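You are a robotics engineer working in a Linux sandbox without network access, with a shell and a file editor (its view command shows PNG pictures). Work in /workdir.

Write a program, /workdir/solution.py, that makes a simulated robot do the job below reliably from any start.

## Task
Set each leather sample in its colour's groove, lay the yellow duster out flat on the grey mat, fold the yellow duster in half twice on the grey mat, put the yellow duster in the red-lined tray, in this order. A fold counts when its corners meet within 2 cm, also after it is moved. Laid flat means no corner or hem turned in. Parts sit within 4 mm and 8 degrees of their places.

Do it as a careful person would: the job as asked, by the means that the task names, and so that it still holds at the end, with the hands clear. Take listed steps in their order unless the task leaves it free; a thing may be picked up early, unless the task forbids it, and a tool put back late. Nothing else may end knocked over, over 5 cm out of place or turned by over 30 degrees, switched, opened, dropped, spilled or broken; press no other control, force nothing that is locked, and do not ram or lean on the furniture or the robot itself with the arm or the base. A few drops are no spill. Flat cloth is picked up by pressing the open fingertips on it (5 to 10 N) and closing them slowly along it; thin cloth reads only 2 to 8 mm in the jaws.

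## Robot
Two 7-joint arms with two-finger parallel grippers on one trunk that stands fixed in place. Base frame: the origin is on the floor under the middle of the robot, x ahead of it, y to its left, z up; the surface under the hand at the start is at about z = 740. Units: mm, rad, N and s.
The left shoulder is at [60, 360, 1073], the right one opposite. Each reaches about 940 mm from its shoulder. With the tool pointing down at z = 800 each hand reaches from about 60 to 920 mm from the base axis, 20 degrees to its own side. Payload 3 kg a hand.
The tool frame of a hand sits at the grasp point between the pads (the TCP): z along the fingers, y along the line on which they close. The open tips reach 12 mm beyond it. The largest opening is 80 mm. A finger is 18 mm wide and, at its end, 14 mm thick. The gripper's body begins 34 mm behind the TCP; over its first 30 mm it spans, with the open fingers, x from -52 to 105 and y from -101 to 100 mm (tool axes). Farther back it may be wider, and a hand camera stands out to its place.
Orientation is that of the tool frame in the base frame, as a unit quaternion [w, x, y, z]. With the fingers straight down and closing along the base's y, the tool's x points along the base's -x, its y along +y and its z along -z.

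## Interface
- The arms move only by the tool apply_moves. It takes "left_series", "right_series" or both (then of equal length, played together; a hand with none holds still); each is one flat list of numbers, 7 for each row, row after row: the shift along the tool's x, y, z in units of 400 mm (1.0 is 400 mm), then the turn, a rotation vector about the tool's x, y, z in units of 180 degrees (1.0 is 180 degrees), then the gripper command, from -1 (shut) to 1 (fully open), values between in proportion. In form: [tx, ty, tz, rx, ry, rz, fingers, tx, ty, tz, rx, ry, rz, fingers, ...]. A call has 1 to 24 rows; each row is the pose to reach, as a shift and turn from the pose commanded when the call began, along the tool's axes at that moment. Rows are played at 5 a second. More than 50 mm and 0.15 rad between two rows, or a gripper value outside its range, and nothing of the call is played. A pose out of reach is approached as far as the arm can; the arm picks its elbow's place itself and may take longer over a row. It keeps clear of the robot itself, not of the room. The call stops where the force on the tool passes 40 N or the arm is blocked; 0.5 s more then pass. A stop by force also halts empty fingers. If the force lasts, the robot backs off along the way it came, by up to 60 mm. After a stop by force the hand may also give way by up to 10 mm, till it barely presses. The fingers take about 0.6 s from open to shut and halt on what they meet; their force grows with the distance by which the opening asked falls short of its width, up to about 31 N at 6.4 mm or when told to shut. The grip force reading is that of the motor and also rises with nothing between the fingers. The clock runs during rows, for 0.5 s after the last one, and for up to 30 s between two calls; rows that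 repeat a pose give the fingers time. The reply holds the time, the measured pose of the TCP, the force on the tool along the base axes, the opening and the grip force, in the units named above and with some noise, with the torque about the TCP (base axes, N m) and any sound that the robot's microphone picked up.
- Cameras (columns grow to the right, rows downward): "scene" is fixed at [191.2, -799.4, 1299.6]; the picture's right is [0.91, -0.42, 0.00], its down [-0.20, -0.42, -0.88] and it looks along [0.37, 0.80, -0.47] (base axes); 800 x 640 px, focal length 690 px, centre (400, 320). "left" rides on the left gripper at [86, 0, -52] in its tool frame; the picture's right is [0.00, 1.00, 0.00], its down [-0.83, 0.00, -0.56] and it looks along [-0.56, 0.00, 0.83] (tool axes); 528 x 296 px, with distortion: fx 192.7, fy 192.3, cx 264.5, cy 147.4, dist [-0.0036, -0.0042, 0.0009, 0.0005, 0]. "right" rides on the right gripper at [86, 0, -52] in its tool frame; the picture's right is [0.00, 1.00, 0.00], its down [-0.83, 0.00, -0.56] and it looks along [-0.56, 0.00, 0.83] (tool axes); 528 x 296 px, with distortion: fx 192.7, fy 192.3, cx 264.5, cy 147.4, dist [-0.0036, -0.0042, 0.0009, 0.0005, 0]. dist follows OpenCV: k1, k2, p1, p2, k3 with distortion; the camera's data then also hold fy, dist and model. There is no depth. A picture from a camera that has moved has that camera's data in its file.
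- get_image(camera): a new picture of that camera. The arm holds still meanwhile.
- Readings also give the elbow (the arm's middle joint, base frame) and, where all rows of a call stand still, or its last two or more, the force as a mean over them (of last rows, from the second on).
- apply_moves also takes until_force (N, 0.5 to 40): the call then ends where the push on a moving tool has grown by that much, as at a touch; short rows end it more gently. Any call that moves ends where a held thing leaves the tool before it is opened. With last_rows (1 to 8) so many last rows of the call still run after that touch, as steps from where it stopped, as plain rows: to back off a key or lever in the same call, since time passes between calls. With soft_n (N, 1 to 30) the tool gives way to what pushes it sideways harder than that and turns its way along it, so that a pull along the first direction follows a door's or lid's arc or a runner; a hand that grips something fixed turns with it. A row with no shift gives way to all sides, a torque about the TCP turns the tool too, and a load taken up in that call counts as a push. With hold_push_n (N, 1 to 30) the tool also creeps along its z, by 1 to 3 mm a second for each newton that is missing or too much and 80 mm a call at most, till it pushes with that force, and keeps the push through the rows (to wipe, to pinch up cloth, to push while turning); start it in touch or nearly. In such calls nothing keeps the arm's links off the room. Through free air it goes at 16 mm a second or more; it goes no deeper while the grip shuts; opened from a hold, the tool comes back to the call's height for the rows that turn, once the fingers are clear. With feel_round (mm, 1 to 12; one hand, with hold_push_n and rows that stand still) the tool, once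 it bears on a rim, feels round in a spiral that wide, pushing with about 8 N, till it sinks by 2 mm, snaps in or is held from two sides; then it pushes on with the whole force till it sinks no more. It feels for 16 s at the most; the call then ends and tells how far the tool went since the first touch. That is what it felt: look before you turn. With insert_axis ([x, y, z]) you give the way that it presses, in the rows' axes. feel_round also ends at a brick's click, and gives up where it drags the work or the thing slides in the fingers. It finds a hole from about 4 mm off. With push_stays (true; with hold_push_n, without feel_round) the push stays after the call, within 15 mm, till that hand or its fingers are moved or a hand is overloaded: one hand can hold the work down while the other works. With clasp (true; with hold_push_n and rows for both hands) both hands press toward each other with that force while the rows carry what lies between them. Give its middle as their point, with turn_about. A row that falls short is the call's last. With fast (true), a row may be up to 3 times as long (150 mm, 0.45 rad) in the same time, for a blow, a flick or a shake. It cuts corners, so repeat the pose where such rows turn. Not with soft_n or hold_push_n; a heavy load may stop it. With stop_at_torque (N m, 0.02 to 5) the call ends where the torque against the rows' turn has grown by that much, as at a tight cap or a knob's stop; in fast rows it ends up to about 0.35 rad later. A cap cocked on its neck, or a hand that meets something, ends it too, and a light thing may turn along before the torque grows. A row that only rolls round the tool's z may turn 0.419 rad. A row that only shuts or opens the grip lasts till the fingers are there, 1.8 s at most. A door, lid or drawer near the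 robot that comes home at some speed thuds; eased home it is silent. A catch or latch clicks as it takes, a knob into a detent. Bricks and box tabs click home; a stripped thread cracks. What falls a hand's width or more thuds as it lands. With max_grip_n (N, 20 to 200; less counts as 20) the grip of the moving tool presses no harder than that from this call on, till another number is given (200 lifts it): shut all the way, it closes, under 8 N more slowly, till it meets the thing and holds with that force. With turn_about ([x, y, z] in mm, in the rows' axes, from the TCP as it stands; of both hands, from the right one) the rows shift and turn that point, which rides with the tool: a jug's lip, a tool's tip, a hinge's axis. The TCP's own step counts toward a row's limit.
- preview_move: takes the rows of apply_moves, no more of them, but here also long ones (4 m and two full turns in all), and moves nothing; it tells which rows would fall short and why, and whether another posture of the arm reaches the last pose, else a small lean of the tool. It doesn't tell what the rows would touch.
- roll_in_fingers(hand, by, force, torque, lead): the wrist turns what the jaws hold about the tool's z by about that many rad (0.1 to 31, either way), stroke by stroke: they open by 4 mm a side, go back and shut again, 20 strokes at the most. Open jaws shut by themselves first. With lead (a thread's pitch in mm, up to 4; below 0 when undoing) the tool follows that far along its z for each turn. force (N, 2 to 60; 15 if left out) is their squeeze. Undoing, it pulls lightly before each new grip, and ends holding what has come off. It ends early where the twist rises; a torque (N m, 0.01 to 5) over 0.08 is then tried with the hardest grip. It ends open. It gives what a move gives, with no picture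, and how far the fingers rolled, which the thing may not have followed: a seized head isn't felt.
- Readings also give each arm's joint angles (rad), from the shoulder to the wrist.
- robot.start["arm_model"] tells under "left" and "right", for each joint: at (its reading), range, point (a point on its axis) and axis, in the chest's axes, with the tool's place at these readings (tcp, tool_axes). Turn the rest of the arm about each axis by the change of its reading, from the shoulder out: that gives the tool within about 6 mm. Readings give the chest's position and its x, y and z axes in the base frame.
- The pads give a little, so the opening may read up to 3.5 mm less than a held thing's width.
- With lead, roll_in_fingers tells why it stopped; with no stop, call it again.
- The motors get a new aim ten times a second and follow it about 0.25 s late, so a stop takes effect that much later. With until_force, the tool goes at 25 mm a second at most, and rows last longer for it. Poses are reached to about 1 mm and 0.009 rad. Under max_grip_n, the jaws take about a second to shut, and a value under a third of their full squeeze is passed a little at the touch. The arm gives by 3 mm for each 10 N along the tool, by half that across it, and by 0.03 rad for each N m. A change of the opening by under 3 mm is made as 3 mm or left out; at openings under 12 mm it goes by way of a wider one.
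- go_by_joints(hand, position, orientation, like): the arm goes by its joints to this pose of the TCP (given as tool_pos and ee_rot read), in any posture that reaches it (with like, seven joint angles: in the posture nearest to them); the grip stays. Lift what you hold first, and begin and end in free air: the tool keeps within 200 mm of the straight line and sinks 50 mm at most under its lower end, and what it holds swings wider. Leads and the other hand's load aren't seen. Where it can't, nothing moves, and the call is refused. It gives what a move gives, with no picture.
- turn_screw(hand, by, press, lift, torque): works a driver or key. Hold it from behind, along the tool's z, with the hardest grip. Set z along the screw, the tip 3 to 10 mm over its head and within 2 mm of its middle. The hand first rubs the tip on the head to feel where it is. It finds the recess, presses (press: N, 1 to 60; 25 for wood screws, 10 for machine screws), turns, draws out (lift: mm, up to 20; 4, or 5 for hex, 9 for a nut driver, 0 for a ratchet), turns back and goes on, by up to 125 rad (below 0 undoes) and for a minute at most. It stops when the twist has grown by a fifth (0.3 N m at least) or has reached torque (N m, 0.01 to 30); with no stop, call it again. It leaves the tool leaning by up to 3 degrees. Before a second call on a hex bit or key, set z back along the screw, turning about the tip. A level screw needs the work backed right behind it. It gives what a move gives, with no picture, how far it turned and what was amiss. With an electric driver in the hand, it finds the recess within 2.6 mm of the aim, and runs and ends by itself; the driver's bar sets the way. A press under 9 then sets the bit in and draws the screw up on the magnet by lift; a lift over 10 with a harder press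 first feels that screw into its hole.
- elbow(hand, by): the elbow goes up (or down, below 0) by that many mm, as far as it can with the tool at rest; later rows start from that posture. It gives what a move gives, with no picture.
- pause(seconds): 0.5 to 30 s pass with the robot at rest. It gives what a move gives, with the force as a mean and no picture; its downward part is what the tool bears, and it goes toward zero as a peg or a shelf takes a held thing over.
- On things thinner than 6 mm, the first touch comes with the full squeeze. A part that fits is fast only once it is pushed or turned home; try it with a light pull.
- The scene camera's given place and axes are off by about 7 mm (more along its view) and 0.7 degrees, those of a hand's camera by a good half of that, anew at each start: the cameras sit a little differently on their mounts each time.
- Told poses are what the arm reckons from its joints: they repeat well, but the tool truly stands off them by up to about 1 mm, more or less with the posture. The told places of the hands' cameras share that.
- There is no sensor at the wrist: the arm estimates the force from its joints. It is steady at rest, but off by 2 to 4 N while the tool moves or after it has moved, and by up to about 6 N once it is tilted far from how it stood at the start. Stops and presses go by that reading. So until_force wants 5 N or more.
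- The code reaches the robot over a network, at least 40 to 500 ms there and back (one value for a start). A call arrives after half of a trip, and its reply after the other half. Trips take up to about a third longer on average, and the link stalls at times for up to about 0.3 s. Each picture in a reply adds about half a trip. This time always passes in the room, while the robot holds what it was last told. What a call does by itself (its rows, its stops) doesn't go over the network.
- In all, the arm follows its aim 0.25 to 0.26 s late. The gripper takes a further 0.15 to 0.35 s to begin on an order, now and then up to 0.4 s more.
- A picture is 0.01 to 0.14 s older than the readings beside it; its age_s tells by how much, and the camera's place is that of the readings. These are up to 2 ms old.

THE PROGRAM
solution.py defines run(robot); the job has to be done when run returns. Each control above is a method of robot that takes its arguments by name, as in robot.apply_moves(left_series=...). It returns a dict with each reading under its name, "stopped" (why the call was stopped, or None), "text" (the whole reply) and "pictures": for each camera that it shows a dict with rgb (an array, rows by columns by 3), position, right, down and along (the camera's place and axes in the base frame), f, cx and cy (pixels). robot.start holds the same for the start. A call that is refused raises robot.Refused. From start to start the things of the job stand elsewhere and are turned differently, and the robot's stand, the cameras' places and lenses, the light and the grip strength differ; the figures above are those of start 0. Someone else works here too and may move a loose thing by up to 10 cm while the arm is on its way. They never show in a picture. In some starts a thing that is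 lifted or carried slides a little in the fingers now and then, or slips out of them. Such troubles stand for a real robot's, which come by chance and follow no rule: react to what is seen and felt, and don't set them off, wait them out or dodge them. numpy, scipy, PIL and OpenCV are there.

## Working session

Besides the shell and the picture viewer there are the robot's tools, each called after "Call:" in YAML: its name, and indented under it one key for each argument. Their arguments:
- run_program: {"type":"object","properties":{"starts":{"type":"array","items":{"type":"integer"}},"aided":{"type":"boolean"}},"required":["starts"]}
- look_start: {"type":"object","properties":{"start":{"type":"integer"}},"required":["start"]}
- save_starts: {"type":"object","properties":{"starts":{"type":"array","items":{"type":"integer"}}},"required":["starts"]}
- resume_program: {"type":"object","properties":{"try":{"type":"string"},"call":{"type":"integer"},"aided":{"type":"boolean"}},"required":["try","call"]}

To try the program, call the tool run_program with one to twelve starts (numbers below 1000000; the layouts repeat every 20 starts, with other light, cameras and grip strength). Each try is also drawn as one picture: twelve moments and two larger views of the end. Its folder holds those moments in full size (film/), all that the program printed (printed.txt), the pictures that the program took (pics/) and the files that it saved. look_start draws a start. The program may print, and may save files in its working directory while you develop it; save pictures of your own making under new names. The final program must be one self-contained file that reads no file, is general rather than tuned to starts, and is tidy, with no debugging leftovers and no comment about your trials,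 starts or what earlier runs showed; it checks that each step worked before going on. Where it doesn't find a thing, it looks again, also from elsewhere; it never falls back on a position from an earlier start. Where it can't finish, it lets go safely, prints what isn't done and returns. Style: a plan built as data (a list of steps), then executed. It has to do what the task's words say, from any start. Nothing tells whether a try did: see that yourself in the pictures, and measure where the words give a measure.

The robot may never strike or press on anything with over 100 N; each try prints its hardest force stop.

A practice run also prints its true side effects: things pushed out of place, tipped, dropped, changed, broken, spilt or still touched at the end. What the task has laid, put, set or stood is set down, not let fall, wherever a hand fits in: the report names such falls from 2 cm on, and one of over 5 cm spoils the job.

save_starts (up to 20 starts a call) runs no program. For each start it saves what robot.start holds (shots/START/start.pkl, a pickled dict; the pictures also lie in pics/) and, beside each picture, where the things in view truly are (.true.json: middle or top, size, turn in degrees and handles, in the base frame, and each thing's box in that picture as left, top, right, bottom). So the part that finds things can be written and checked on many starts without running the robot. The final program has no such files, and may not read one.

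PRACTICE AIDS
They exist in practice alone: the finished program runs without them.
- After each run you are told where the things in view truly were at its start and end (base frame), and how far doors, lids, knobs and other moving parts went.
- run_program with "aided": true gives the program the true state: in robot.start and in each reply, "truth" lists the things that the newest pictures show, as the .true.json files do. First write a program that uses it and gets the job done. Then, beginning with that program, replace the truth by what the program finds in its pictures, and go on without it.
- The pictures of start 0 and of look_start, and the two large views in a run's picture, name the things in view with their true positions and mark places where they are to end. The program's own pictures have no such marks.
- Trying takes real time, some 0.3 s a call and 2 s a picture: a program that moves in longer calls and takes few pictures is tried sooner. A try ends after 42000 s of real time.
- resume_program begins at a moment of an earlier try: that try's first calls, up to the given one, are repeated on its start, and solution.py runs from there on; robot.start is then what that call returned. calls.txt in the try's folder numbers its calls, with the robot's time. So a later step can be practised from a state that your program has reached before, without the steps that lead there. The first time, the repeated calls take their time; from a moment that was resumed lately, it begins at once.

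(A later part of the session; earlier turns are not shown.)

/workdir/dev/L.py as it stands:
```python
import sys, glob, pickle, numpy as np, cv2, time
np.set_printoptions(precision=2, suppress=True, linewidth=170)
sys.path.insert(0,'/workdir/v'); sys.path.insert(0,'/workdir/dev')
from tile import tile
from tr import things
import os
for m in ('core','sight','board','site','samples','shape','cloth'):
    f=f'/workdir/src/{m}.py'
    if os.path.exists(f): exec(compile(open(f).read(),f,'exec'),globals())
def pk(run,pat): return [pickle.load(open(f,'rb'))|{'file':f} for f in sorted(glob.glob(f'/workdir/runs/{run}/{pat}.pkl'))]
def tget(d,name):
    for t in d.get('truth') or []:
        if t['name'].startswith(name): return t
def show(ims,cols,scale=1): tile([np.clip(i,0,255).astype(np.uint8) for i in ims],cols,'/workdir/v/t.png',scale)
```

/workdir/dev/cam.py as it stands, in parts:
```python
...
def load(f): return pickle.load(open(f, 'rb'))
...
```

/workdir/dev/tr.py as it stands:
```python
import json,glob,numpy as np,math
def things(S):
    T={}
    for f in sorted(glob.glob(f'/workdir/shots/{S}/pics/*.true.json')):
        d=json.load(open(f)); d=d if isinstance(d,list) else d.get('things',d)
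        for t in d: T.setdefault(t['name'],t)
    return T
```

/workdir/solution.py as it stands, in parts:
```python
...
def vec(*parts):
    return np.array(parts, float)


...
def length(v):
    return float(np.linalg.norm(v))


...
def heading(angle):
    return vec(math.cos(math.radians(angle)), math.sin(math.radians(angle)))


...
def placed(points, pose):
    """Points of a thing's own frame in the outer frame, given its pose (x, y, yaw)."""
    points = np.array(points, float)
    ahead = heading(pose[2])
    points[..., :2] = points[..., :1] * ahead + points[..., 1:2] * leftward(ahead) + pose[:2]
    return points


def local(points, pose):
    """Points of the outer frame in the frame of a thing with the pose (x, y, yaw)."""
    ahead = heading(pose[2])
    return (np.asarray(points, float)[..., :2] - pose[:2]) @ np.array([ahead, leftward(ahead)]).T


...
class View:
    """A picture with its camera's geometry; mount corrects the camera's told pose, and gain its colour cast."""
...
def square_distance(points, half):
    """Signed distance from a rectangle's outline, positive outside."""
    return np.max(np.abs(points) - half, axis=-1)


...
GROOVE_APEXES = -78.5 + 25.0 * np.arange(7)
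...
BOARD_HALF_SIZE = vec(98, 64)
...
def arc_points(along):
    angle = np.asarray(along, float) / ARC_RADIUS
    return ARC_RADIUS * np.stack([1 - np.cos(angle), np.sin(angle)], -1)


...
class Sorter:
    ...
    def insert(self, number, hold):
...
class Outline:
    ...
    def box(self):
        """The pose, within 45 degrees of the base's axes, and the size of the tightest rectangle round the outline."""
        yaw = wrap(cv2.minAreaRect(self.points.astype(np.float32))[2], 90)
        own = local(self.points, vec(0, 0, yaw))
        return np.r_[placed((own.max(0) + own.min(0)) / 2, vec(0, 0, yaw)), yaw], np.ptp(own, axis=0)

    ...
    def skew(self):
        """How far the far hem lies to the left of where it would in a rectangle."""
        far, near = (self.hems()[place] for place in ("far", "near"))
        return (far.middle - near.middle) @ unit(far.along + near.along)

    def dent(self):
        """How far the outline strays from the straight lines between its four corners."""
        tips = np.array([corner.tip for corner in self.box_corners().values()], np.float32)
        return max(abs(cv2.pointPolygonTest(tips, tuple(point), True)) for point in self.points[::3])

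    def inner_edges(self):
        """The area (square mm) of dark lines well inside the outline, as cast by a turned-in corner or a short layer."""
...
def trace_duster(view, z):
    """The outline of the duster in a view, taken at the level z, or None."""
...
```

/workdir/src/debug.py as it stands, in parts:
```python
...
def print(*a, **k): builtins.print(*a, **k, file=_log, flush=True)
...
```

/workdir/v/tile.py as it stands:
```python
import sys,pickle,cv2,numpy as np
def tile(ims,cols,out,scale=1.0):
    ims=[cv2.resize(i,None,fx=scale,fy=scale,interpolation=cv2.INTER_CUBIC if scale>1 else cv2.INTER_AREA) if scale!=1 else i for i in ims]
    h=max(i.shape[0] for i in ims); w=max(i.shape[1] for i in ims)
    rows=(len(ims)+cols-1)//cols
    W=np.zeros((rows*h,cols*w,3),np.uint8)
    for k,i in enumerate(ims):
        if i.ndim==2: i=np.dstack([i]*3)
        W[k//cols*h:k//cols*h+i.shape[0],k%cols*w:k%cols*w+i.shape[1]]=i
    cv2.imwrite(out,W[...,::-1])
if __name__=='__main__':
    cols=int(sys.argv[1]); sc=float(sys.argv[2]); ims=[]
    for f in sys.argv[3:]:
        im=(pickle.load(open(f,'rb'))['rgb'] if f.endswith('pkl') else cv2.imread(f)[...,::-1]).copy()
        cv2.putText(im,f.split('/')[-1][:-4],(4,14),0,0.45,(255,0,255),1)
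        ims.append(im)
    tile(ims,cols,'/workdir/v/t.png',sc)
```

View /workdir/runs/127_start69/film.png

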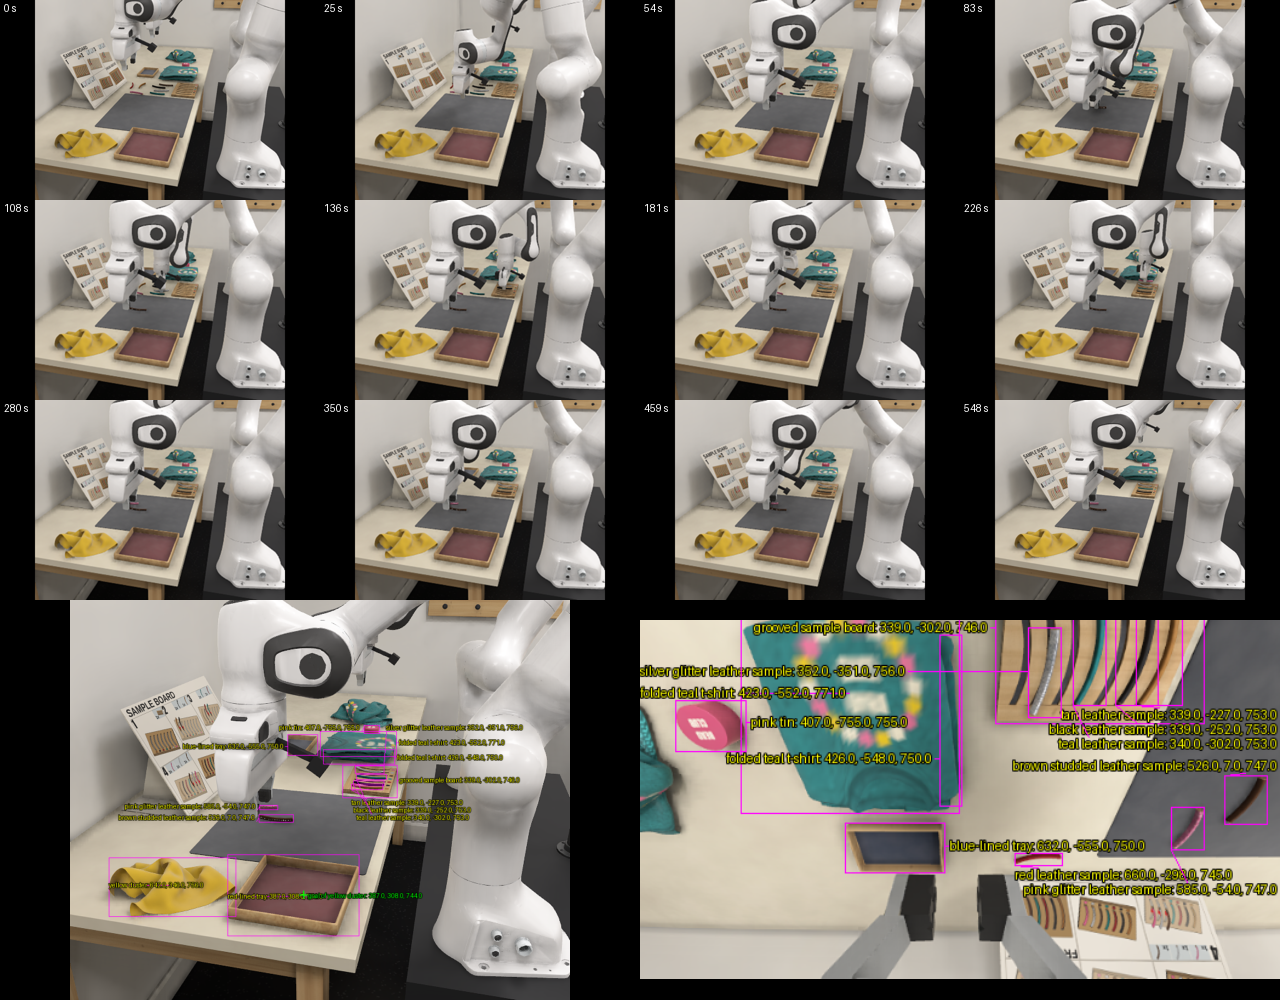

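```bash
cd /workdir; ls runs/127_start69 | head; head -c 1500 runs/127_start69/calls.txt; echo; sed -n 52,66p runs/127_start69/calls.txt | cut -c1-260; ls -d runs/*start9 runs/*start29 runs/*start49 runs/*start7 runs/*start27 runs/*start47; python3 -c "
import pickle
s=pickle.load(open('shots/0/start.pkl','rb'))
print([j['range'] for j in s['arm_model']['right']['joints']] if 'joints' in s['arm_model']['right'] else s['arm_model']['right'])
"
```

```text
calls.txt
film
film.png
pics
printed.txt
solution.py
1 2.2 s apply_moves
2 3.5 s apply_moves
3 5.6 s apply_moves
4 5.7 s get_image
5 7.0 s apply_moves
6 7.1 s get_image
7 10.3 s apply_moves
8 10.4 s get_image
9 13.0 s apply_moves
10 13.1 s get_image
11 16.0 s apply_moves
12 16.0 s get_image
13 19.1 s apply_moves
14 19.2 s get_image
15 21.0 s apply_moves
16 23.4 s apply_moves
17 24.7 s apply_moves
18 26.2 s apply_moves
19 29.0 s apply_moves
20 29.9 s apply_moves
21 33.1 s apply_moves
22 33.2 s get_image
23 36.5 s apply_moves
24 36.5 s get_image
25 39.2 s apply_moves
26 39.3 s get_image
27 42.1 s apply_moves
28 42.2 s get_image
29 45.2 s apply_moves
30 45.3 s get_image
31 47.1 s apply_moves
32 49.3 s apply_moves
33 50.7 s apply_moves
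34 53.8 s apply_moves
35 53.9 s get_image
36 56.1 s apply_moves
37 56.2 s get_image
38 58.3 s apply_moves
39 58.3 s get_image
40 63.5 s apply_moves
41 63.6 s get_image
42 68.9 s apply_moves
43 69.0 s get_image
44 70.3 s apply_moves
45 71.7 s apply_moves
46 73.3 s apply_moves
47 74.5 s apply_moves
48 74.5 s get_image
49 76.4 s apply_moves
50 76.5 s get_image
51 77.9 s apply_moves
52 79.3 s apply_moves
53 82.9 s apply_moves
54 85.4 s apply_moves
55 86.8 s apply_moves
56 88.1 s apply_moves
57 90.7 s apply_moves
58 90.8 s get_image
59 93.0 s apply_moves
60 93.1 s get_image
61 97.1 s apply_moves
62 97.2 s get_image
63 101.2 s apply_moves
64 101.3 s get_image
65 105.0 s apply_moves
66 105.1 s get_image
67 106.5 s apply_moves
68 107.9 s apply_moves
69 109.5 s apply_moves
70 110.7 s apply_moves
71 110.7 s ge
52 79.3 s apply_moves
53 82.9 s apply_moves
54 85.4 s apply_moves
55 86.8 s apply_moves
56 88.1 s apply_moves
57 90.7 s apply_moves
58 90.8 s get_image
59 93.0 s apply_moves
60 93.1 s get_image
61 97.1 s apply_moves
62 97.2 s get_image
63 101.2 s apply_moves
64 101.3 s get_image
65 105.0 s apply_moves
66 105.1 s get_image
runs/116_start47
runs/117_start47
runs/118_start47
runs/119_start49
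runs/125_start47
{'at': [0.22532, 0.23789, 0.07453, 1.87571, -0.02059, 1.0287, 0.3084], 'range': [[-2.86234, 2.86234], [-1.72788, 1.72788], [-2.86234, 2.86234], [0.10472, 3.03687], [-2.86234, 2.86234], [-0.57596, 3.12414], [-3.64774, 2.07694]], 'point': [[60.0, -360.0, 0.0], [60.0, -360.0, 0.0], [132.6, -343.4, 307.1], [209.1, -319.5, 287.7], [563.6, -208.4, 160.3], [563.6, -208.4, 160.3], [647.5, -181.7, 53.3]], 'axis': [[0.0, 0.0, 1.0], [-0.2235, 0.9747, 0.0], [0.2297, 0.0527, 0.9718], [-0.2933, 0.9558, 0.0175], [0.8163, 0.26, -0.5159], [-0.3035, 0.9528, -0.0001], [0.0001, 0.0, -1.0]], 'slides': [False, False, False, False, False, False, False], 'tcp': [647.5, -181.7, -46.7], 'tool_axes': [[-1.0, 0.0001, -0.0001], [0.0001, 1.0, 0.0], [0.0001, 0.0, -1.0]]}ls: cannot access 'runs/*start9': No such file or directory
ls: cannot access 'runs/*start29': No such file or directory
ls: cannot access 'runs/*start7': No such file or directory
ls: cannot access 'runs/*start27': No such file or directory
```

View /workdir/runs/127_start67/film.png

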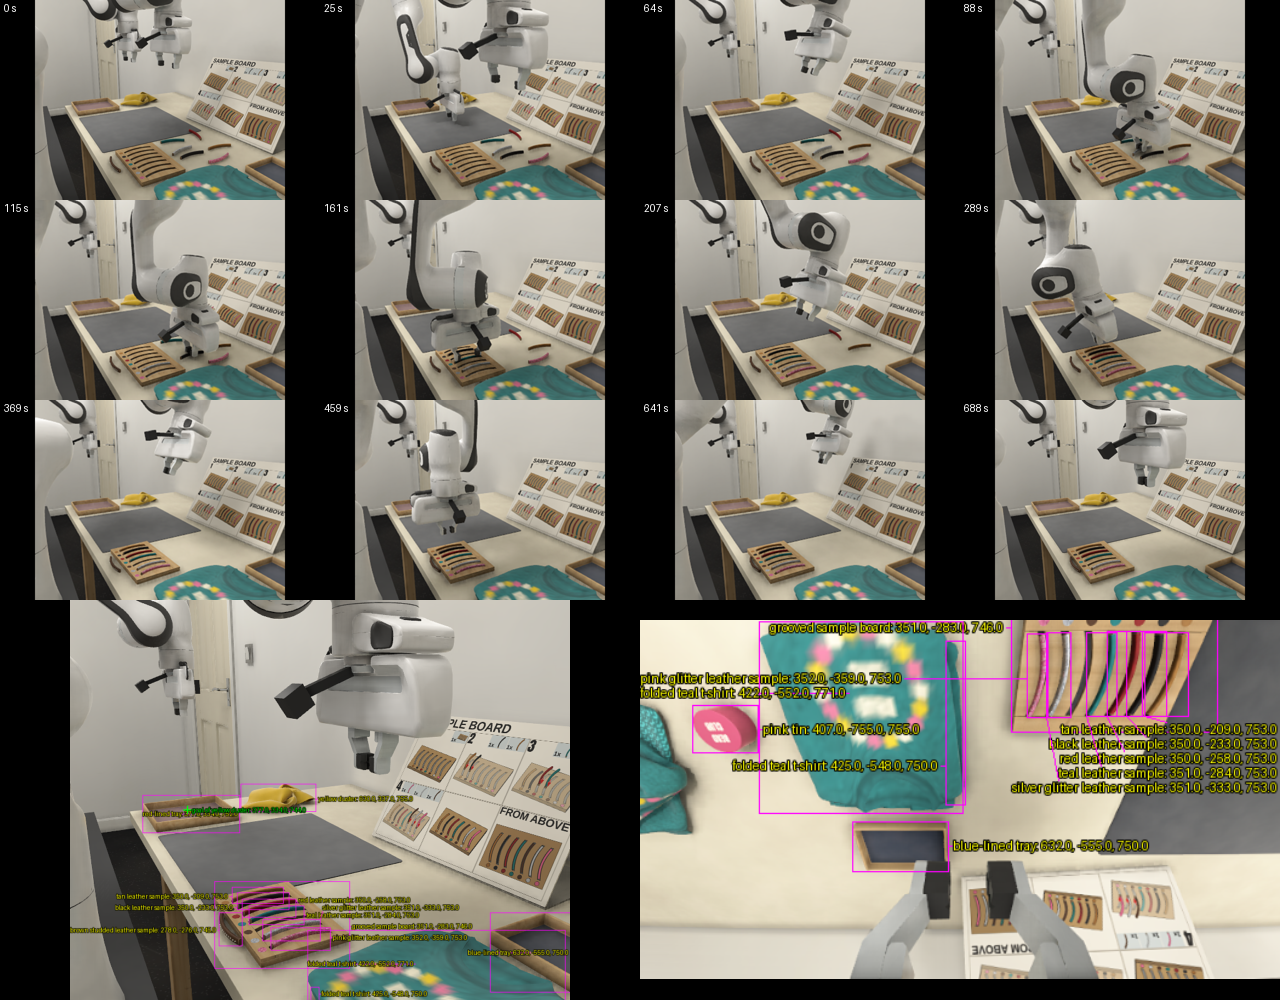

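```bash
cd /workdir; sed -n 1,110p src/board.py; grep -l "set_next\|plan\[:8\]\|plan\[:9\]" src/x*.py; ls runs | wc -l; df -h /workdir | tail -1
```

```text
# ---------------------------------------------------------------- seeing: board, samples and leaflet

# A sample and its groove are arcs. In their own frame the apex is the origin and the ends curve toward +x.
ARC_RADIUS = 110.0
SAMPLE_HALF_LENGTH, SAMPLE_HALF_WIDTH, SAMPLE_HEIGHT = 43.0, 3.0, 10.0
GROOVE_HALF_SPAN, GROOVE_HALF_WIDTH, GROOVE_DEPTH = 44.5, 3.9, 5.0
GROOVE_APEXES = -78.5 + 25.0 * np.arange(7)
DOT_FROM_APEX = vec(7.5, -53.5)
BOARD_HALF_SIZE = vec(98, 64)
BOARD_HEIGHT = 13.0
LEAFLET_HALF_WIDTH, LEAFLET_SLOPE = 210.0, 0.73
TABLE_TONE, GROOVE_TONE = vec(-0.3, 0.06, 0.18), vec(-1.1, 0.05, 0.09)


def arc_points(along):
    angle = np.asarray(along, float) / ARC_RADIUS
    return ARC_RADIUS * np.stack([1 - np.cos(angle), np.sin(angle)], -1)


def arc_distance(points, half_width=SAMPLE_HALF_WIDTH):
    """Signed distance from a sample's footprint, positive outside."""
    x, y = ARC_RADIUS - points[..., 0], points[..., 1]
    return np.maximum(np.abs(np.hypot(x, y) - ARC_RADIUS) - half_width,
                      np.abs(np.arctan2(y, x)) * ARC_RADIUS - SAMPLE_HALF_LENGTH)


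class Board(namedtuple("Board", "pose top slope")):
    """The board's pose, and the height and slopes (along its own axes) of its top."""

    def points(self, own):
        own = np.asarray(own, float)
        return np.concatenate([placed(own, self.pose), (self.top + own @ self.slope)[..., None]], -1)

    def groove(self, number):
        """The pose of a groove's apex, and the height of the board's top there."""
        x, y, z = self.points(vec(GROOVE_APEXES[number], 0))
        return vec(x, y, self.pose[2]), z

    def patch_tones(self, view, patch, height=0.0):
        """The mean colour at these points, given from a groove's apex, for each groove."""
        pixels = view.project(self.points([patch + (x, 0) for x in GROOVE_APEXES]) + (0, 0, height))
        return tones(view.colours(pixels).mean(1)) - (view.white(), 0, 0)

    def dot_tones(self, view):
        return self.patch_tones(view, DOT_FROM_APEX + [(x, y) for x in (-2.5, 0, 2.5) for y in (-2.5, 0, 2.5)])

    def groove_tones(self, view):
        """The colour of what lies in each groove, at both ends and in the middle."""
        return np.stack([self.patch_tones(view, arc_points(np.arange(-8, 9) + along), 3) for along in (-30, 0, 30)], 1)


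def spot_board(view, table, near=None):
    """The rough pose of the board, by its grooves in the wood, or None; near is kept unless it fits clearly worse."""
    top = table + BOARD_HEIGHT
    plan = Plan(view, view.eye, 800, top, 2.5) if near is None else Plan(view, near, 520, top, 2.0)
    light, red, yellow = np.moveaxis(tones(plan.rgb), -1, 0)
    wood = (light > view.white() - 0.65) & (red > 0.12) & (red < 0.36) & (yellow > 0.32) & (yellow < 0.72)

    def shape(points):
        outside = square_distance(points, BOARD_HALF_SIZE)
        groove = np.min([arc_distance(points - (x, 0), GROOVE_HALF_WIDTH) for x in GROOVE_APEXES], axis=0)
        return (share((outside < 0) & (groove > 1)) - 1.2 * share(groove < -0.5)
                - 0.5 * share((outside > 8) & (outside < 24)))

    yaws = range(0, 360, 3) if near is None else near[2] + np.arange(-45, 46, 3)
    response, yaws = plan.match(plan.seen * (2.0 * wood - 1), shape, 150, yaws)
    pose, score = plan.peak(response, yaws)
    spot_board.info = score  #DBG
    if near is not None and plan.sample(response, [near])[0] > score - 0.3:
        pose = near
    return Board(pose, top, np.zeros(2)) if score > (1.6 if near is None else 0.7) else None


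def groove_outline(number):
    """Points along a groove's rim, in the board's frame, and the normals toward the wood."""
    along = np.linspace(-40, 40, 21)
    radial = np.stack([-np.cos(along / ARC_RADIUS), np.sin(along / ARC_RADIUS)], -1)
    ends = [(ARC_RADIUS - math.sqrt(ARC_RADIUS ** 2 - GROOVE_HALF_SPAN ** 2) + x, y * GROOVE_HALF_SPAN)
            for y in (1, -1) for x in (-1.5, 0, 1.5)]
    points = np.r_[arc_points(along) + GROOVE_HALF_WIDTH * radial, arc_points(along) - GROOVE_HALF_WIDTH * radial, ends]
    return points + (GROOVE_APEXES[number], 0), np.r_[radial, -radial, [(0, 1)] * 3, [(0, -1)] * 3]


def fit_board(view, board, grooves, doubt):
    """Refines the board's pose on the rims of these empty grooves, or returns None if they are not there.

    doubt is how far (mm) the given pose may be off.
    """
    points, normals = (np.concatenate(part) for part in zip(*map(groove_outline, grooves)))
    known = np.r_[board.pose, board.top, board.slope]
    spread = doubt * vec(1, 1, 0.4, 0.3, 0.003, 0.003)
    guess = known.copy()

    def posed(guess):
        return Board(guess[:3], guess[3], guess[4:])

    def misfit(guess, index, pixels, noise):
        rim = posed(guess).points(points[index])
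        beyond = ((local(view.on_level(pixels, rim[:, 2:]), guess[:3]) - points[index]) * normals[index]).sum(1)
        return np.r_[softened(beyond / noise), (guess - known) / spread]

    for reach, noise in ((4, 1.0), (2, 0.4), (1, 0.25)):
        rim = posed(guess).points(points)
        index, pixels = dark_edges(view, rim, placed(normals, vec(0, 0, guess[2])), reach, groove_to_wood)
        if len(index) < 12:
            return None
        fit = optimize.least_squares(misfit, guess, x_scale=spread, args=(index, pixels, noise))
        guess = fit.x
src/x2.py
src/x3.py
210
/dev/vda        252G  6.1G   76G   8% /
```

```bash
cd /workdir; ls shots | tr '\n' ' '; python3 - <<'E'
import json,glob,numpy as np,sys
sys.path.insert(0,'/workdir')
from solution import *
for s in range(20):
    T={}
    for f in glob.glob(f'shots/{s}/**/*.true.json',recursive=True):
        d=json.load(open(f)); d=d if isinstance(d,list) else d.get('things',d)
        for t in d: T[t['name']]=t
    B=T.get('grooved sample board')
    if not B: print(s,'noboard'); continue
    bp=vec(*B['centre'][:2],B['yaw'])
    S=[t for k,t in T.items() if 'leather' in k]
    r=min(length(vec(*t['centre'][:2])-(60,-360)) for t in S)
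    g=min(length(placed(vec(a,0),bp)-(60,-360)) for a in GROOVE_APEXES)
    gap=min(square_distance(local(vec(*t['centre'][:2]),bp),BOARD_HALF_SIZE) for t in S)
    print(s,len(S),'board',bp,'groove r %.0f sample r %.0f gap %.0f'%(g,r,gap))
E
```

```text
0 1 10 11 12 13 14 15 16 17 18 19 2 3 4 5 6 7 8 9 0 7 board [ 410. -253.  -92.] groove r 349 sample r 491 gap 66
1 7 board [ 433. -259.  -90.] groove r 374 sample r 503 gap 59
2 7 board [ 391. -242.  -99.] groove r 323 sample r 486 gap 79
3 7 board [ 460. -303.  -86.] groove r 403 sample r 535 gap 67
4 7 board [ 403. -454.  -87.] groove r 339 sample r 490 gap 75
5 7 board [ 435. -215.   81.] groove r 369 sample r 428 gap 51
6 7 board [ 345. -317.  -80.] groove r 288 sample r 399 gap 77
7 7 board [ 370. -308.  -90.] groove r 310 sample r 235 gap 27
8 7 board [ 512. -200.  109.] groove r 479 sample r 414 gap 50
9 7 board [ 339. -302.  -90.] groove r 279 sample r 405 gap 62
10 7 board [ 372. -301.  -89.] groove r 313 sample r 446 gap 68
11 7 board [ 393. -356.  -93.] groove r 332 sample r 488 gap 91
12 7 board [ 358. -151.  107.] groove r 348 sample r 436 gap 69
13 7 board [ 350. -280.   75.] groove r 270 sample r 441 gap 91
14 7 board [ 437. -406.  -86.] groove r 373 sample r 507 gap 66
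15 7 board [ 483. -407.  -92.] groove r 424 sample r 553 gap 64
16 7 board [ 436. -349.  -99.] groove r 370 sample r 514 gap 68
17 7 board [ 455. -207.  109.] groove r 423 sample r 497 gap 78
18 7 board [ 447. -352.  -90.] groove r 387 sample r 512 gap 61
19 7 board [ 427. -250.  -98.] groove r 359 sample r 505 gap 77
```

```bash
cd /workdir; nproc; ls runs/127_start66/pics | wc -l; ls runs/127_start66/pics | sed -n 120,126p; cat runs/127_start66/pics/$(ls runs/127_start66/pics | grep json | sed -n 70p); cat dev/sv.py; cat src/x2.py src/x3.py
```

```text
2
442
1376_left.png
1396_left.json
1396_left.png
139_right.json
139_right.png
1405_left.json
1405_left.png
{"position": [466.9, -142.1, 999.6], "right": [0.001, 1.0, -0.0011], "down": [0.981, -0.0008, 0.1937], "along": [0.1937, -0.0012, -0.981], "f": 192.7, "cx": 264.5, "cy": 147.4, "fy": 192.3, "dist": [-0.0036, -0.0042, 0.0009, 0.0005, 0], "model": "radial", "age_s": 0.079}# usage: sv.py COLS RUN:n,n ... -> middle crops of hand pictures
from L import *
a=[]
for arg in sys.argv[2:]:
    run,ns=arg.split(':')
    for n in ns.split(','):
        for d in pk(run,'%03d_*'%int(n) if n.isdigit() else '*_'+n):
            im=np.asarray(d['rgb'])[0:250,104:424].copy(); cv2.putText(im,run[9:]+':'+d['file'].split('/')[-1][:-4],(2,12),0,0.42,(255,60,255),1); a.append(im)
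show(a,int(sys.argv[1]))
def run(robot):
    _note(robot.start)
    site = Site(robot); so = Sorter(site)
    site.get_bearings(); print('mat err', site.mat[:2] - T('grey mat')['top'][:2], site.table)
    for n in range(14):
        if so.seated(7): break
        try: so.set_next()
        except Hitch as e:
            print('HITCH', e); so.let_go()
        ckpt(f's{n}', site, so)
    dbg_board()
    print(site.arms.reading['time_s'], _time.time() - _T0)
    site.arms.move({s: site.aside(s) for s in SIDES}); ckpt('done', site, so)
def run(robot):
    _note(robot.start)
    site = Site(robot); so = Sorter(site)
    restore(BLOB, site, so); a = site.arms
    so.pressed = so.filled - {3}
    for n in range(4):
        if so.seated(7): break
        try: so.set_next()
        except Hitch as e:
            print('HITCH', e); so.let_go()
    dbg_board()
    print(site.arms.reading['time_s'], _time.time() - _T0)
```

```bash
cd /workdir; cat dev/L.py; cat > dev/uv.py <<'E'
# usage: uv.py RUN [from_call] -> list outlines of an unaided run's left pictures
import sys,glob,json,os,re
sys.path.insert(0,'/workdir')
import numpy as np, cv2
import importlib.util
run=glob.glob('/workdir/runs/'+sys.argv[1])[0]
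sp=importlib.util.spec_from_file_location('S',run+'/solution.py'); S=importlib.util.module_from_spec(sp); sp.loader.exec_module(S)
def views(side='left'):
    for f in sorted(glob.glob(run+f'/pics/*_{side}.png'),key=lambda f:int(os.path.basename(f).split('_')[0])):
        d=json.load(open(f[:-4]+'.json')); d['rgb']=cv2.imread(f)[...,::-1].copy()
        yield int(os.path.basename(f).split('_')[0]),S.View(d,np.zeros(6),np.ones(3))
if __name__=='__main__':
    for n,v in views():
        if n<int(sys.argv[2]): continue
        if v.eye[2]<930: print('(%d)'%n,end=' '); continue
        o=S.trace_duster(v,744)
        if o is None: continue
        s='[%d %.2f'%(n,o.cover)
        if v.eye[2]<1050: s+=' %dx%d r%d d%.0f'%(*o.box()[1],o.inner_edges(),o.dent()); s='\n'+s
        elif o.cover>0.93: s+=' k%.0f'%o.skew()
        print(s+']',end=' ')
E
python3 dev/uv.py 127_start66 150
```

```text
import sys, glob, pickle, numpy as np, cv2, time
np.set_printoptions(precision=2, suppress=True, linewidth=170)
sys.path.insert(0,'/workdir/v'); sys.path.insert(0,'/workdir/dev')
from tile import tile
from tr import things
import os
for m in ('core','sight','board','site','samples','shape','cloth'):
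    f=f'/workdir/src/{m}.py'
    if os.path.exists(f): exec(compile(open(f).read(),f,'exec'),globals())
def pk(run,pat): return [pickle.load(open(f,'rb'))|{'file':f} for f in sorted(glob.glob(f'/workdir/runs/{run}/{pat}.pkl'))]
def tget(d,name):
    for t in d.get('truth') or []:
        if t['name'].startswith(name): return t
def show(ims,cols,scale=1): tile([np.clip(i,0,255).astype(np.uint8) for i in ims],cols,'/workdir/v/t.png',scale)
[238 0.18] [270 0.33] [289 0.51] [314 0.39] [332 0.79] [354 0.95 k3] [363 0.96 k8] [373 0.97 k1] 
[395 0.47 153x301 r0 d25] [416 0.81] [438 0.97 k-6] [447 0.98 k-2] [456 0.99 k1] 
[479 0.49 153x302 r0 d12] (481) (483) 
[519 0.25 154x154 r273 d4] 
[526 0.25 155x155 r281 d4] [551 0.40] [568 0.85] [589 0.95 k-1] [598 0.96 k2] [608 0.97 k0] 
[630 0.51 160x311 r0 d12] (632) [652 0.83] [673 0.96 k-7] [682 0.97 k-5] [691 0.98 k-1] 
[714 0.49 151x300 r0 d6] (716) (718) 
[752 0.26 155x154 r168 d5] 
[759 0.26 155x154 r189 d5] [783 0.44] [801 0.78] [821 0.95 k-5] [830 0.96 k-2] [840 0.97 k5] [860 0.98 k-3] [870 0.98 k-1] [880 0.99 k-5] [889 0.99 k-3] 
[910 0.49 152x301 r0 d8] (912) (914) 
[960 0.25 153x148 r0 d3] 
[967 0.25 153x149 r0 d4] (969) [974 0.26] 
[976 0.11 123x102 r0 d35] 
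[979 0.25 153x149 r0 d3] 
[992 0.26 154x156 r450 d4] [1023 0.44] [1041 0.65] [1062 0.96 k22] [1084 0.94 k11] [1094 0.97 k7] [1103 0.96 k2] [1112 0.95 k-2] 
[1134 0.50 157x306 r265 d8] [1154 0.81] [1174 0.96 k8] [1184 0.97 k11] [1193 0.97 k5] [1202 0.97 k-1] 
[1224 0.48 150x303 r0 d7] (1226) [1247 0.83] [1267 0.96 k8] [1276 0.96 k16] [1285 0.97 k5] [1295 0.97 k3] [1315 0.97 k-9] [1324 0.98 k-9] [1333 0.99 k-0] 
[1355 0.48 153x310 r0 d15] [1376 0.79] [1396 0.97 k-11] [1405 0.97 k-7] [1414 0.98 k1] 
[1436 0.49 150x302 r0 d8] (1438) (1440) 
[1475 0.25 152x153 r804 d6] 
[1491 0.25 150x151 r1083 d4] 
[1498 0.25 151x153 r1062 d4] [1535 0.44] [1558 0.77] [1579 0.94 k8] [1588 0.96 k10] [1597 0.97 k-3] 
[1618 0.51 155x314 r0 d16] [1638 0.83] [1659 0.96 k1] [1668 0.98 k6] [1677 0.99 k-7] [1686 0.99 k-2] 
[1708 0.50 151x303 r0 d4] (1710) (1712) 
[1746 0.25 153x150 r32 d2] 
[1753 0.25 152x150 r9 d2] (1755) [1778 0.28] [1795 0.41] [1819 0.32] [1826 0.34] [1850 0.38] [1866 0.37] [1890 0.38] [1899 0.40] [1924 0.40] [1941 0.80] [1961 0.94 k-4] [1970 0.95 k4] [1979 0.98 k-1] 
[2002 0.48 148x307 r135 d4] (2004) [2024 0.80] [2044 0.94 k-5] [2053 0.94 k2] [2062 0.98 k-2] 
[2084 0.49 149x306 r0 d4] (2086) [2107 0.82] [2127 0.95 k-3] [2137 0.95 k0] [2146 0.98 k-0] 
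[2168 0.47 150x309 r241 d13] [2188 0.83] [2209 0.95 k-4] [2218 0.95 k-2] [2227 0.98 k-6] [2236 0.99 k-1] 
[2258 0.48 151x309 r245 d14] [2278 0.83] [2298 0.95 k-6] [2309 0.96 k-3] [2318 0.98 k-3] 
[2340 0.46 148x310 r576 d6] 
```

```bash
cd /workdir; cat > dev/um.py <<'E'
# usage: um.py RUN COLS n,n,n -> crops of an unaided run's pictures
import sys,glob,cv2,numpy as np
sys.path.insert(0,'/workdir/v'); from tile import tile
run=glob.glob('/workdir/runs/'+sys.argv[1])[0]; a=[]
for n in sys.argv[3].split(','):
    f=glob.glob(run+'/pics/%03d_*.png'%int(n))[0]
    im=cv2.imread(f)[...,::-1][20:200,134:394].copy(); cv2.putText(im,n,(2,12),0,0.42,(255,60,255),1); a.append(im)
tile(a,int(sys.argv[2]),'/workdir/v/t.png',1.2)
E
python3 dev/um.py 127_start66 4 395,630,1134,1224,1355,1618,2002,2084,2168,2258,2340,526,759,992,1498,1753
```

```text
(no output)
```

View /workdir/v/t.png

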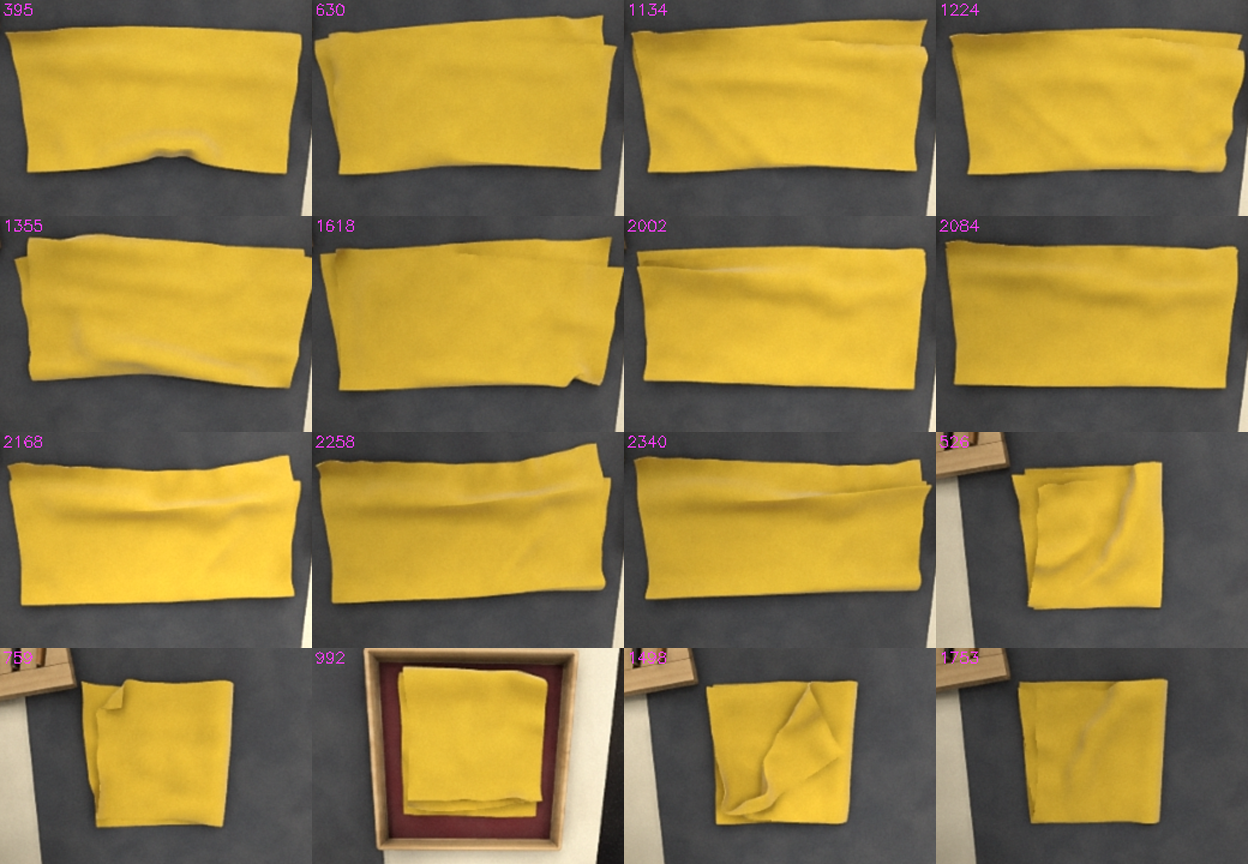

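```bash
cd /workdir; python3 - <<'E'
import json,glob,numpy as np,sys
sys.path.insert(0,'/workdir')
from solution import *
rng=np.random.default_rng(0); n=mut=one=brd=0
sp=arc_points(np.linspace(-43,43,30))
def blocked(p,q): return square_distance(local(placed(sp,q),p),vec(22,9)).min()<3
for s in range(20):
    T={}
    for f in glob.glob(f'shots/{s}/**/*.true.json',recursive=True):
        d=json.load(open(f)); d=d if isinstance(d,list) else d.get('things',d)
        for t in d: T[t['name']]=t
    B=T['grooved sample board']; bp=vec(*B['centre'][:2],B['yaw']); print(s,T['grey mat']['top'][:2],end='; ')
    S=[np.r_[placed(vec(-4.1,0),vec(*t['centre'][:2],t['yaw'])),t['yaw']] for k,t in T.items() if 'leather' in k]
    for _ in range(300):
        i=rng.integers(7); p=S[i]+np.r_[rng.uniform(30,100)*heading(rng.uniform(0,360)),0]; O=[q for j,q in enumerate(S) if j!=i]
        P=placed(sp,p)
        if square_distance(local(P,bp),BOARD_HALF_SIZE).min()<3 or min(np.linalg.norm(P[:,None]-placed(sp,q),axis=-1).min() for q in O)<6: continue
        n+=1; mut+=any(blocked(p,q) and blocked(q,p) for q in O); one+=any(blocked(p,q) or blocked(q,p) for q in O)
        brd+=square_distance(local(placed([(x,y) for x in(-22,22) for y in (-9,9)],p),bp),BOARD_HALF_SIZE).min()<0
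print(n,mut/n,one/n,brd/n)
E
sed -n 1,60p src/sight.py | grep -n "MAT\|def square_distance" -A2 | head -30
```

```text
0 [517.0, 60.0]; 1 [567.0, 60.0]; 2 [517.0, 10.0]; 3 [567.0, 10.0]; 4 [517.0, -140.0]; 5 [567.0, 10.0]; 6 [467.0, -90.0]; 7 [467.0, 10.0]; 8 [617.0, 10.0]; 9 [467.0, 10.0]; 10 [467.0, 10.0]; 11 [517.0, -40.0]; 12 [467.0, 60.0]; 13 [467.0, -40.0]; 14 [567.0, -90.0]; 15 [567.0, -90.0]; 16 [567.0, -40.0]; 17 [567.0, 10.0]; 18 [567.0, -40.0]; 19 [517.0, 60.0]; 4014 0.10039860488290982 0.19431988041853512 0.007224713502740409
60:def square_distance(points, half):
```

```bash
cd /workdir/src; sed -n 55,75p sight.py; sed -n 112,200p board.py
```

```text
def share(mask):
    return mask / max(mask.sum(), 1)


def square_distance(points, half):
    """Signed distance from a rectangle's outline, positive outside."""
    return np.max(np.abs(points) - half, axis=-1)


def square_outline(side, count, margin):
    """Points along a square's sides and the outward normal at each."""
    along = np.linspace(margin - side / 2, side / 2 - margin, count)
    normals = np.repeat([heading(angle) for angle in (0, 90, 180, 270)], count, axis=0)
    return normals * side / 2 + np.tile(along, 4)[:, None] * normals[:, ::-1] * (-1, 1), normals


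def dark_edges(view, points, normals, reach, accept):
    """Finds the pixel near each point where the picture turns most from dark to light along the normal.

    accept judges the tones of the dark and the light side. Returns the indices of the points that have such an
    fit_board.info = (agreeing, view.shows(view.project(rim)).sum())  #DBG
    return posed(guess) if agreeing >= max(12, 0.45 * view.shows(view.project(rim)).sum()) else None


def groove_to_wood(dark, light):
    return (light[:, 0] - dark[:, 0] > 0.3) & (light[:, 2] > 0.25)


Sample = namedtuple("Sample", "pose tone quality")


def oddness(tone, ground, shadow=0.45):
    """How far colours differ from the ground's, other than by a shadow that deep."""
    change = tone - ground
    light = np.maximum(change[..., 0] - 0.1, 0) + np.maximum(-change[..., 0] - shadow, 0)
    return np.sqrt((0.5 * light) ** 2 + change[..., 1] ** 2 + change[..., 2] ** 2)


def sample_shape(points):
    distance = arc_distance(points)
    return share(distance < -1) - share((distance > 6) & (distance < 12))


def spot_stray(view, board):
    """The pose of a sample that lies on the board's wood, or None."""
    plan = Plan(view, board.pose, 300, board.top + 3, 1.0)
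    own = local(plan.xy, board.pose)
    groove = np.min([arc_distance(own - (x, 0), GROOVE_HALF_WIDTH) for x in GROOVE_APEXES], axis=0)
    wood = plan.seen & (square_distance(own, (BOARD_HALF_SIZE[0] - 3, GROOVE_HALF_SPAN)) < 0) & (groove > 2.5)
    if not wood.any():
        return None
    tone = tones(plan.rgb)
    odd = wood * np.clip((oddness(tone, np.median(tone[wood], axis=0)) - 0.08) / 0.1, 0, 1)
    pose, score = plan.peak(*plan.match(odd, sample_shape, 60, range(0, 360, 4)))
    spot_stray.info = score  #DBG
    return pose if score > 0.2 else None


def spot_samples(view, mat, table, middle, size):
    """All that looks like a sample standing on the table or the mat, in a square of that size."""
    plan = Plan(view, middle, size, table + SAMPLE_HEIGHT / 2, 1.5)
    ground = tones(cv2.medianBlur(np.clip(plan.rgb, 0, 255).astype(np.uint8), 25))
    odd = np.clip((oddness(tones(cv2.GaussianBlur(plan.rgb, (0, 0), 0.7)), ground) - 0.03) / 0.09, 0, 1)
    plain = plan.seen & (np.abs(ground[..., 1] - 0.03) < 0.11) & (np.abs(ground[..., 2] - 0.1) < 0.21)
    plain &= ground[..., 0] > view.white() - 1.5

    response, yaws = plan.match(odd * plain, sample_shape, 60, range(0, 360, 6))
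    found = []
    for _ in range(14):
        pose, score = plan.peak(response, yaws)
        if score < 0.35:
            break
        response[arc_distance(local(plan.xy, pose)) < 14] = 0
        flipped = np.r_[placed(vec(6, 0), pose), pose[2] + 180]
        fits = [fit for fit in (fit_sample(view, start, mat, table) for start in (pose, flipped)) if fit]
        if fits:
            found.append(max(fits, key=lambda fit: fit.quality))
    return found


def ground_under(pose, mat, table):
    """The level of a standing sample's underside at its apex."""
    return table + MAT_THICKNESS * np.mean(on_mat(placed(arc_points([-40, 0, 0, 40]), pose), mat) < 0)


def fit_sample(view, pose, mat, table):
    """Fits a sample that stands on the table or the mat, starting from the pose; None if none is wholly in view."""
    foot = ground_under(pose, mat, table)
    spine = placed(arc_points([-SAMPLE_HALF_LENGTH, 0, SAMPLE_HALF_LENGTH]), pose)
    if not view.shows(view.project(np.c_[spine, np.full(3, foot + SAMPLE_HEIGHT / 2)])).all():
        return None
    return fit_outline(view, mat, table, foot, lambda change: pose + change, 3)


def fit_outline(view, mat, table, foot, posed, count):
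    """Fits an upright sample whose underside is at the level foot and whose pose is posed(count numbers near zero)."""
    middle, change = foot + SAMPLE_HEIGHT / 2, np.zeros(count)
    pose = posed(change)
    grain = np.clip(length(at(pose, foot) - view.eye) / view.focal[0], 0.5, 1.5)
    plan = Plan(view, pose, 130, middle, grain)
    near = plan.seen & (arc_distance(local(plan.xy, pose)) < 14)

    def hits(z):
        return view.eye[:2] + (plan.xy[near] - view.eye[:2]) * (view.eye[2] - z) / (view.eye[2] - middle)

    edge = on_mat(hits(table + MAT_THICKNESS), mat)
    near[near] = np.abs(edge) > 3
    dark, tone = edge[np.abs(edge) > 3] < 0, tones(plan.rgb)[near]
    slices = [(hits(middle + SAMPLE_HEIGHT / 2 * h), SAMPLE_HALF_WIDTH * math.sqrt(1 - h * h))
```

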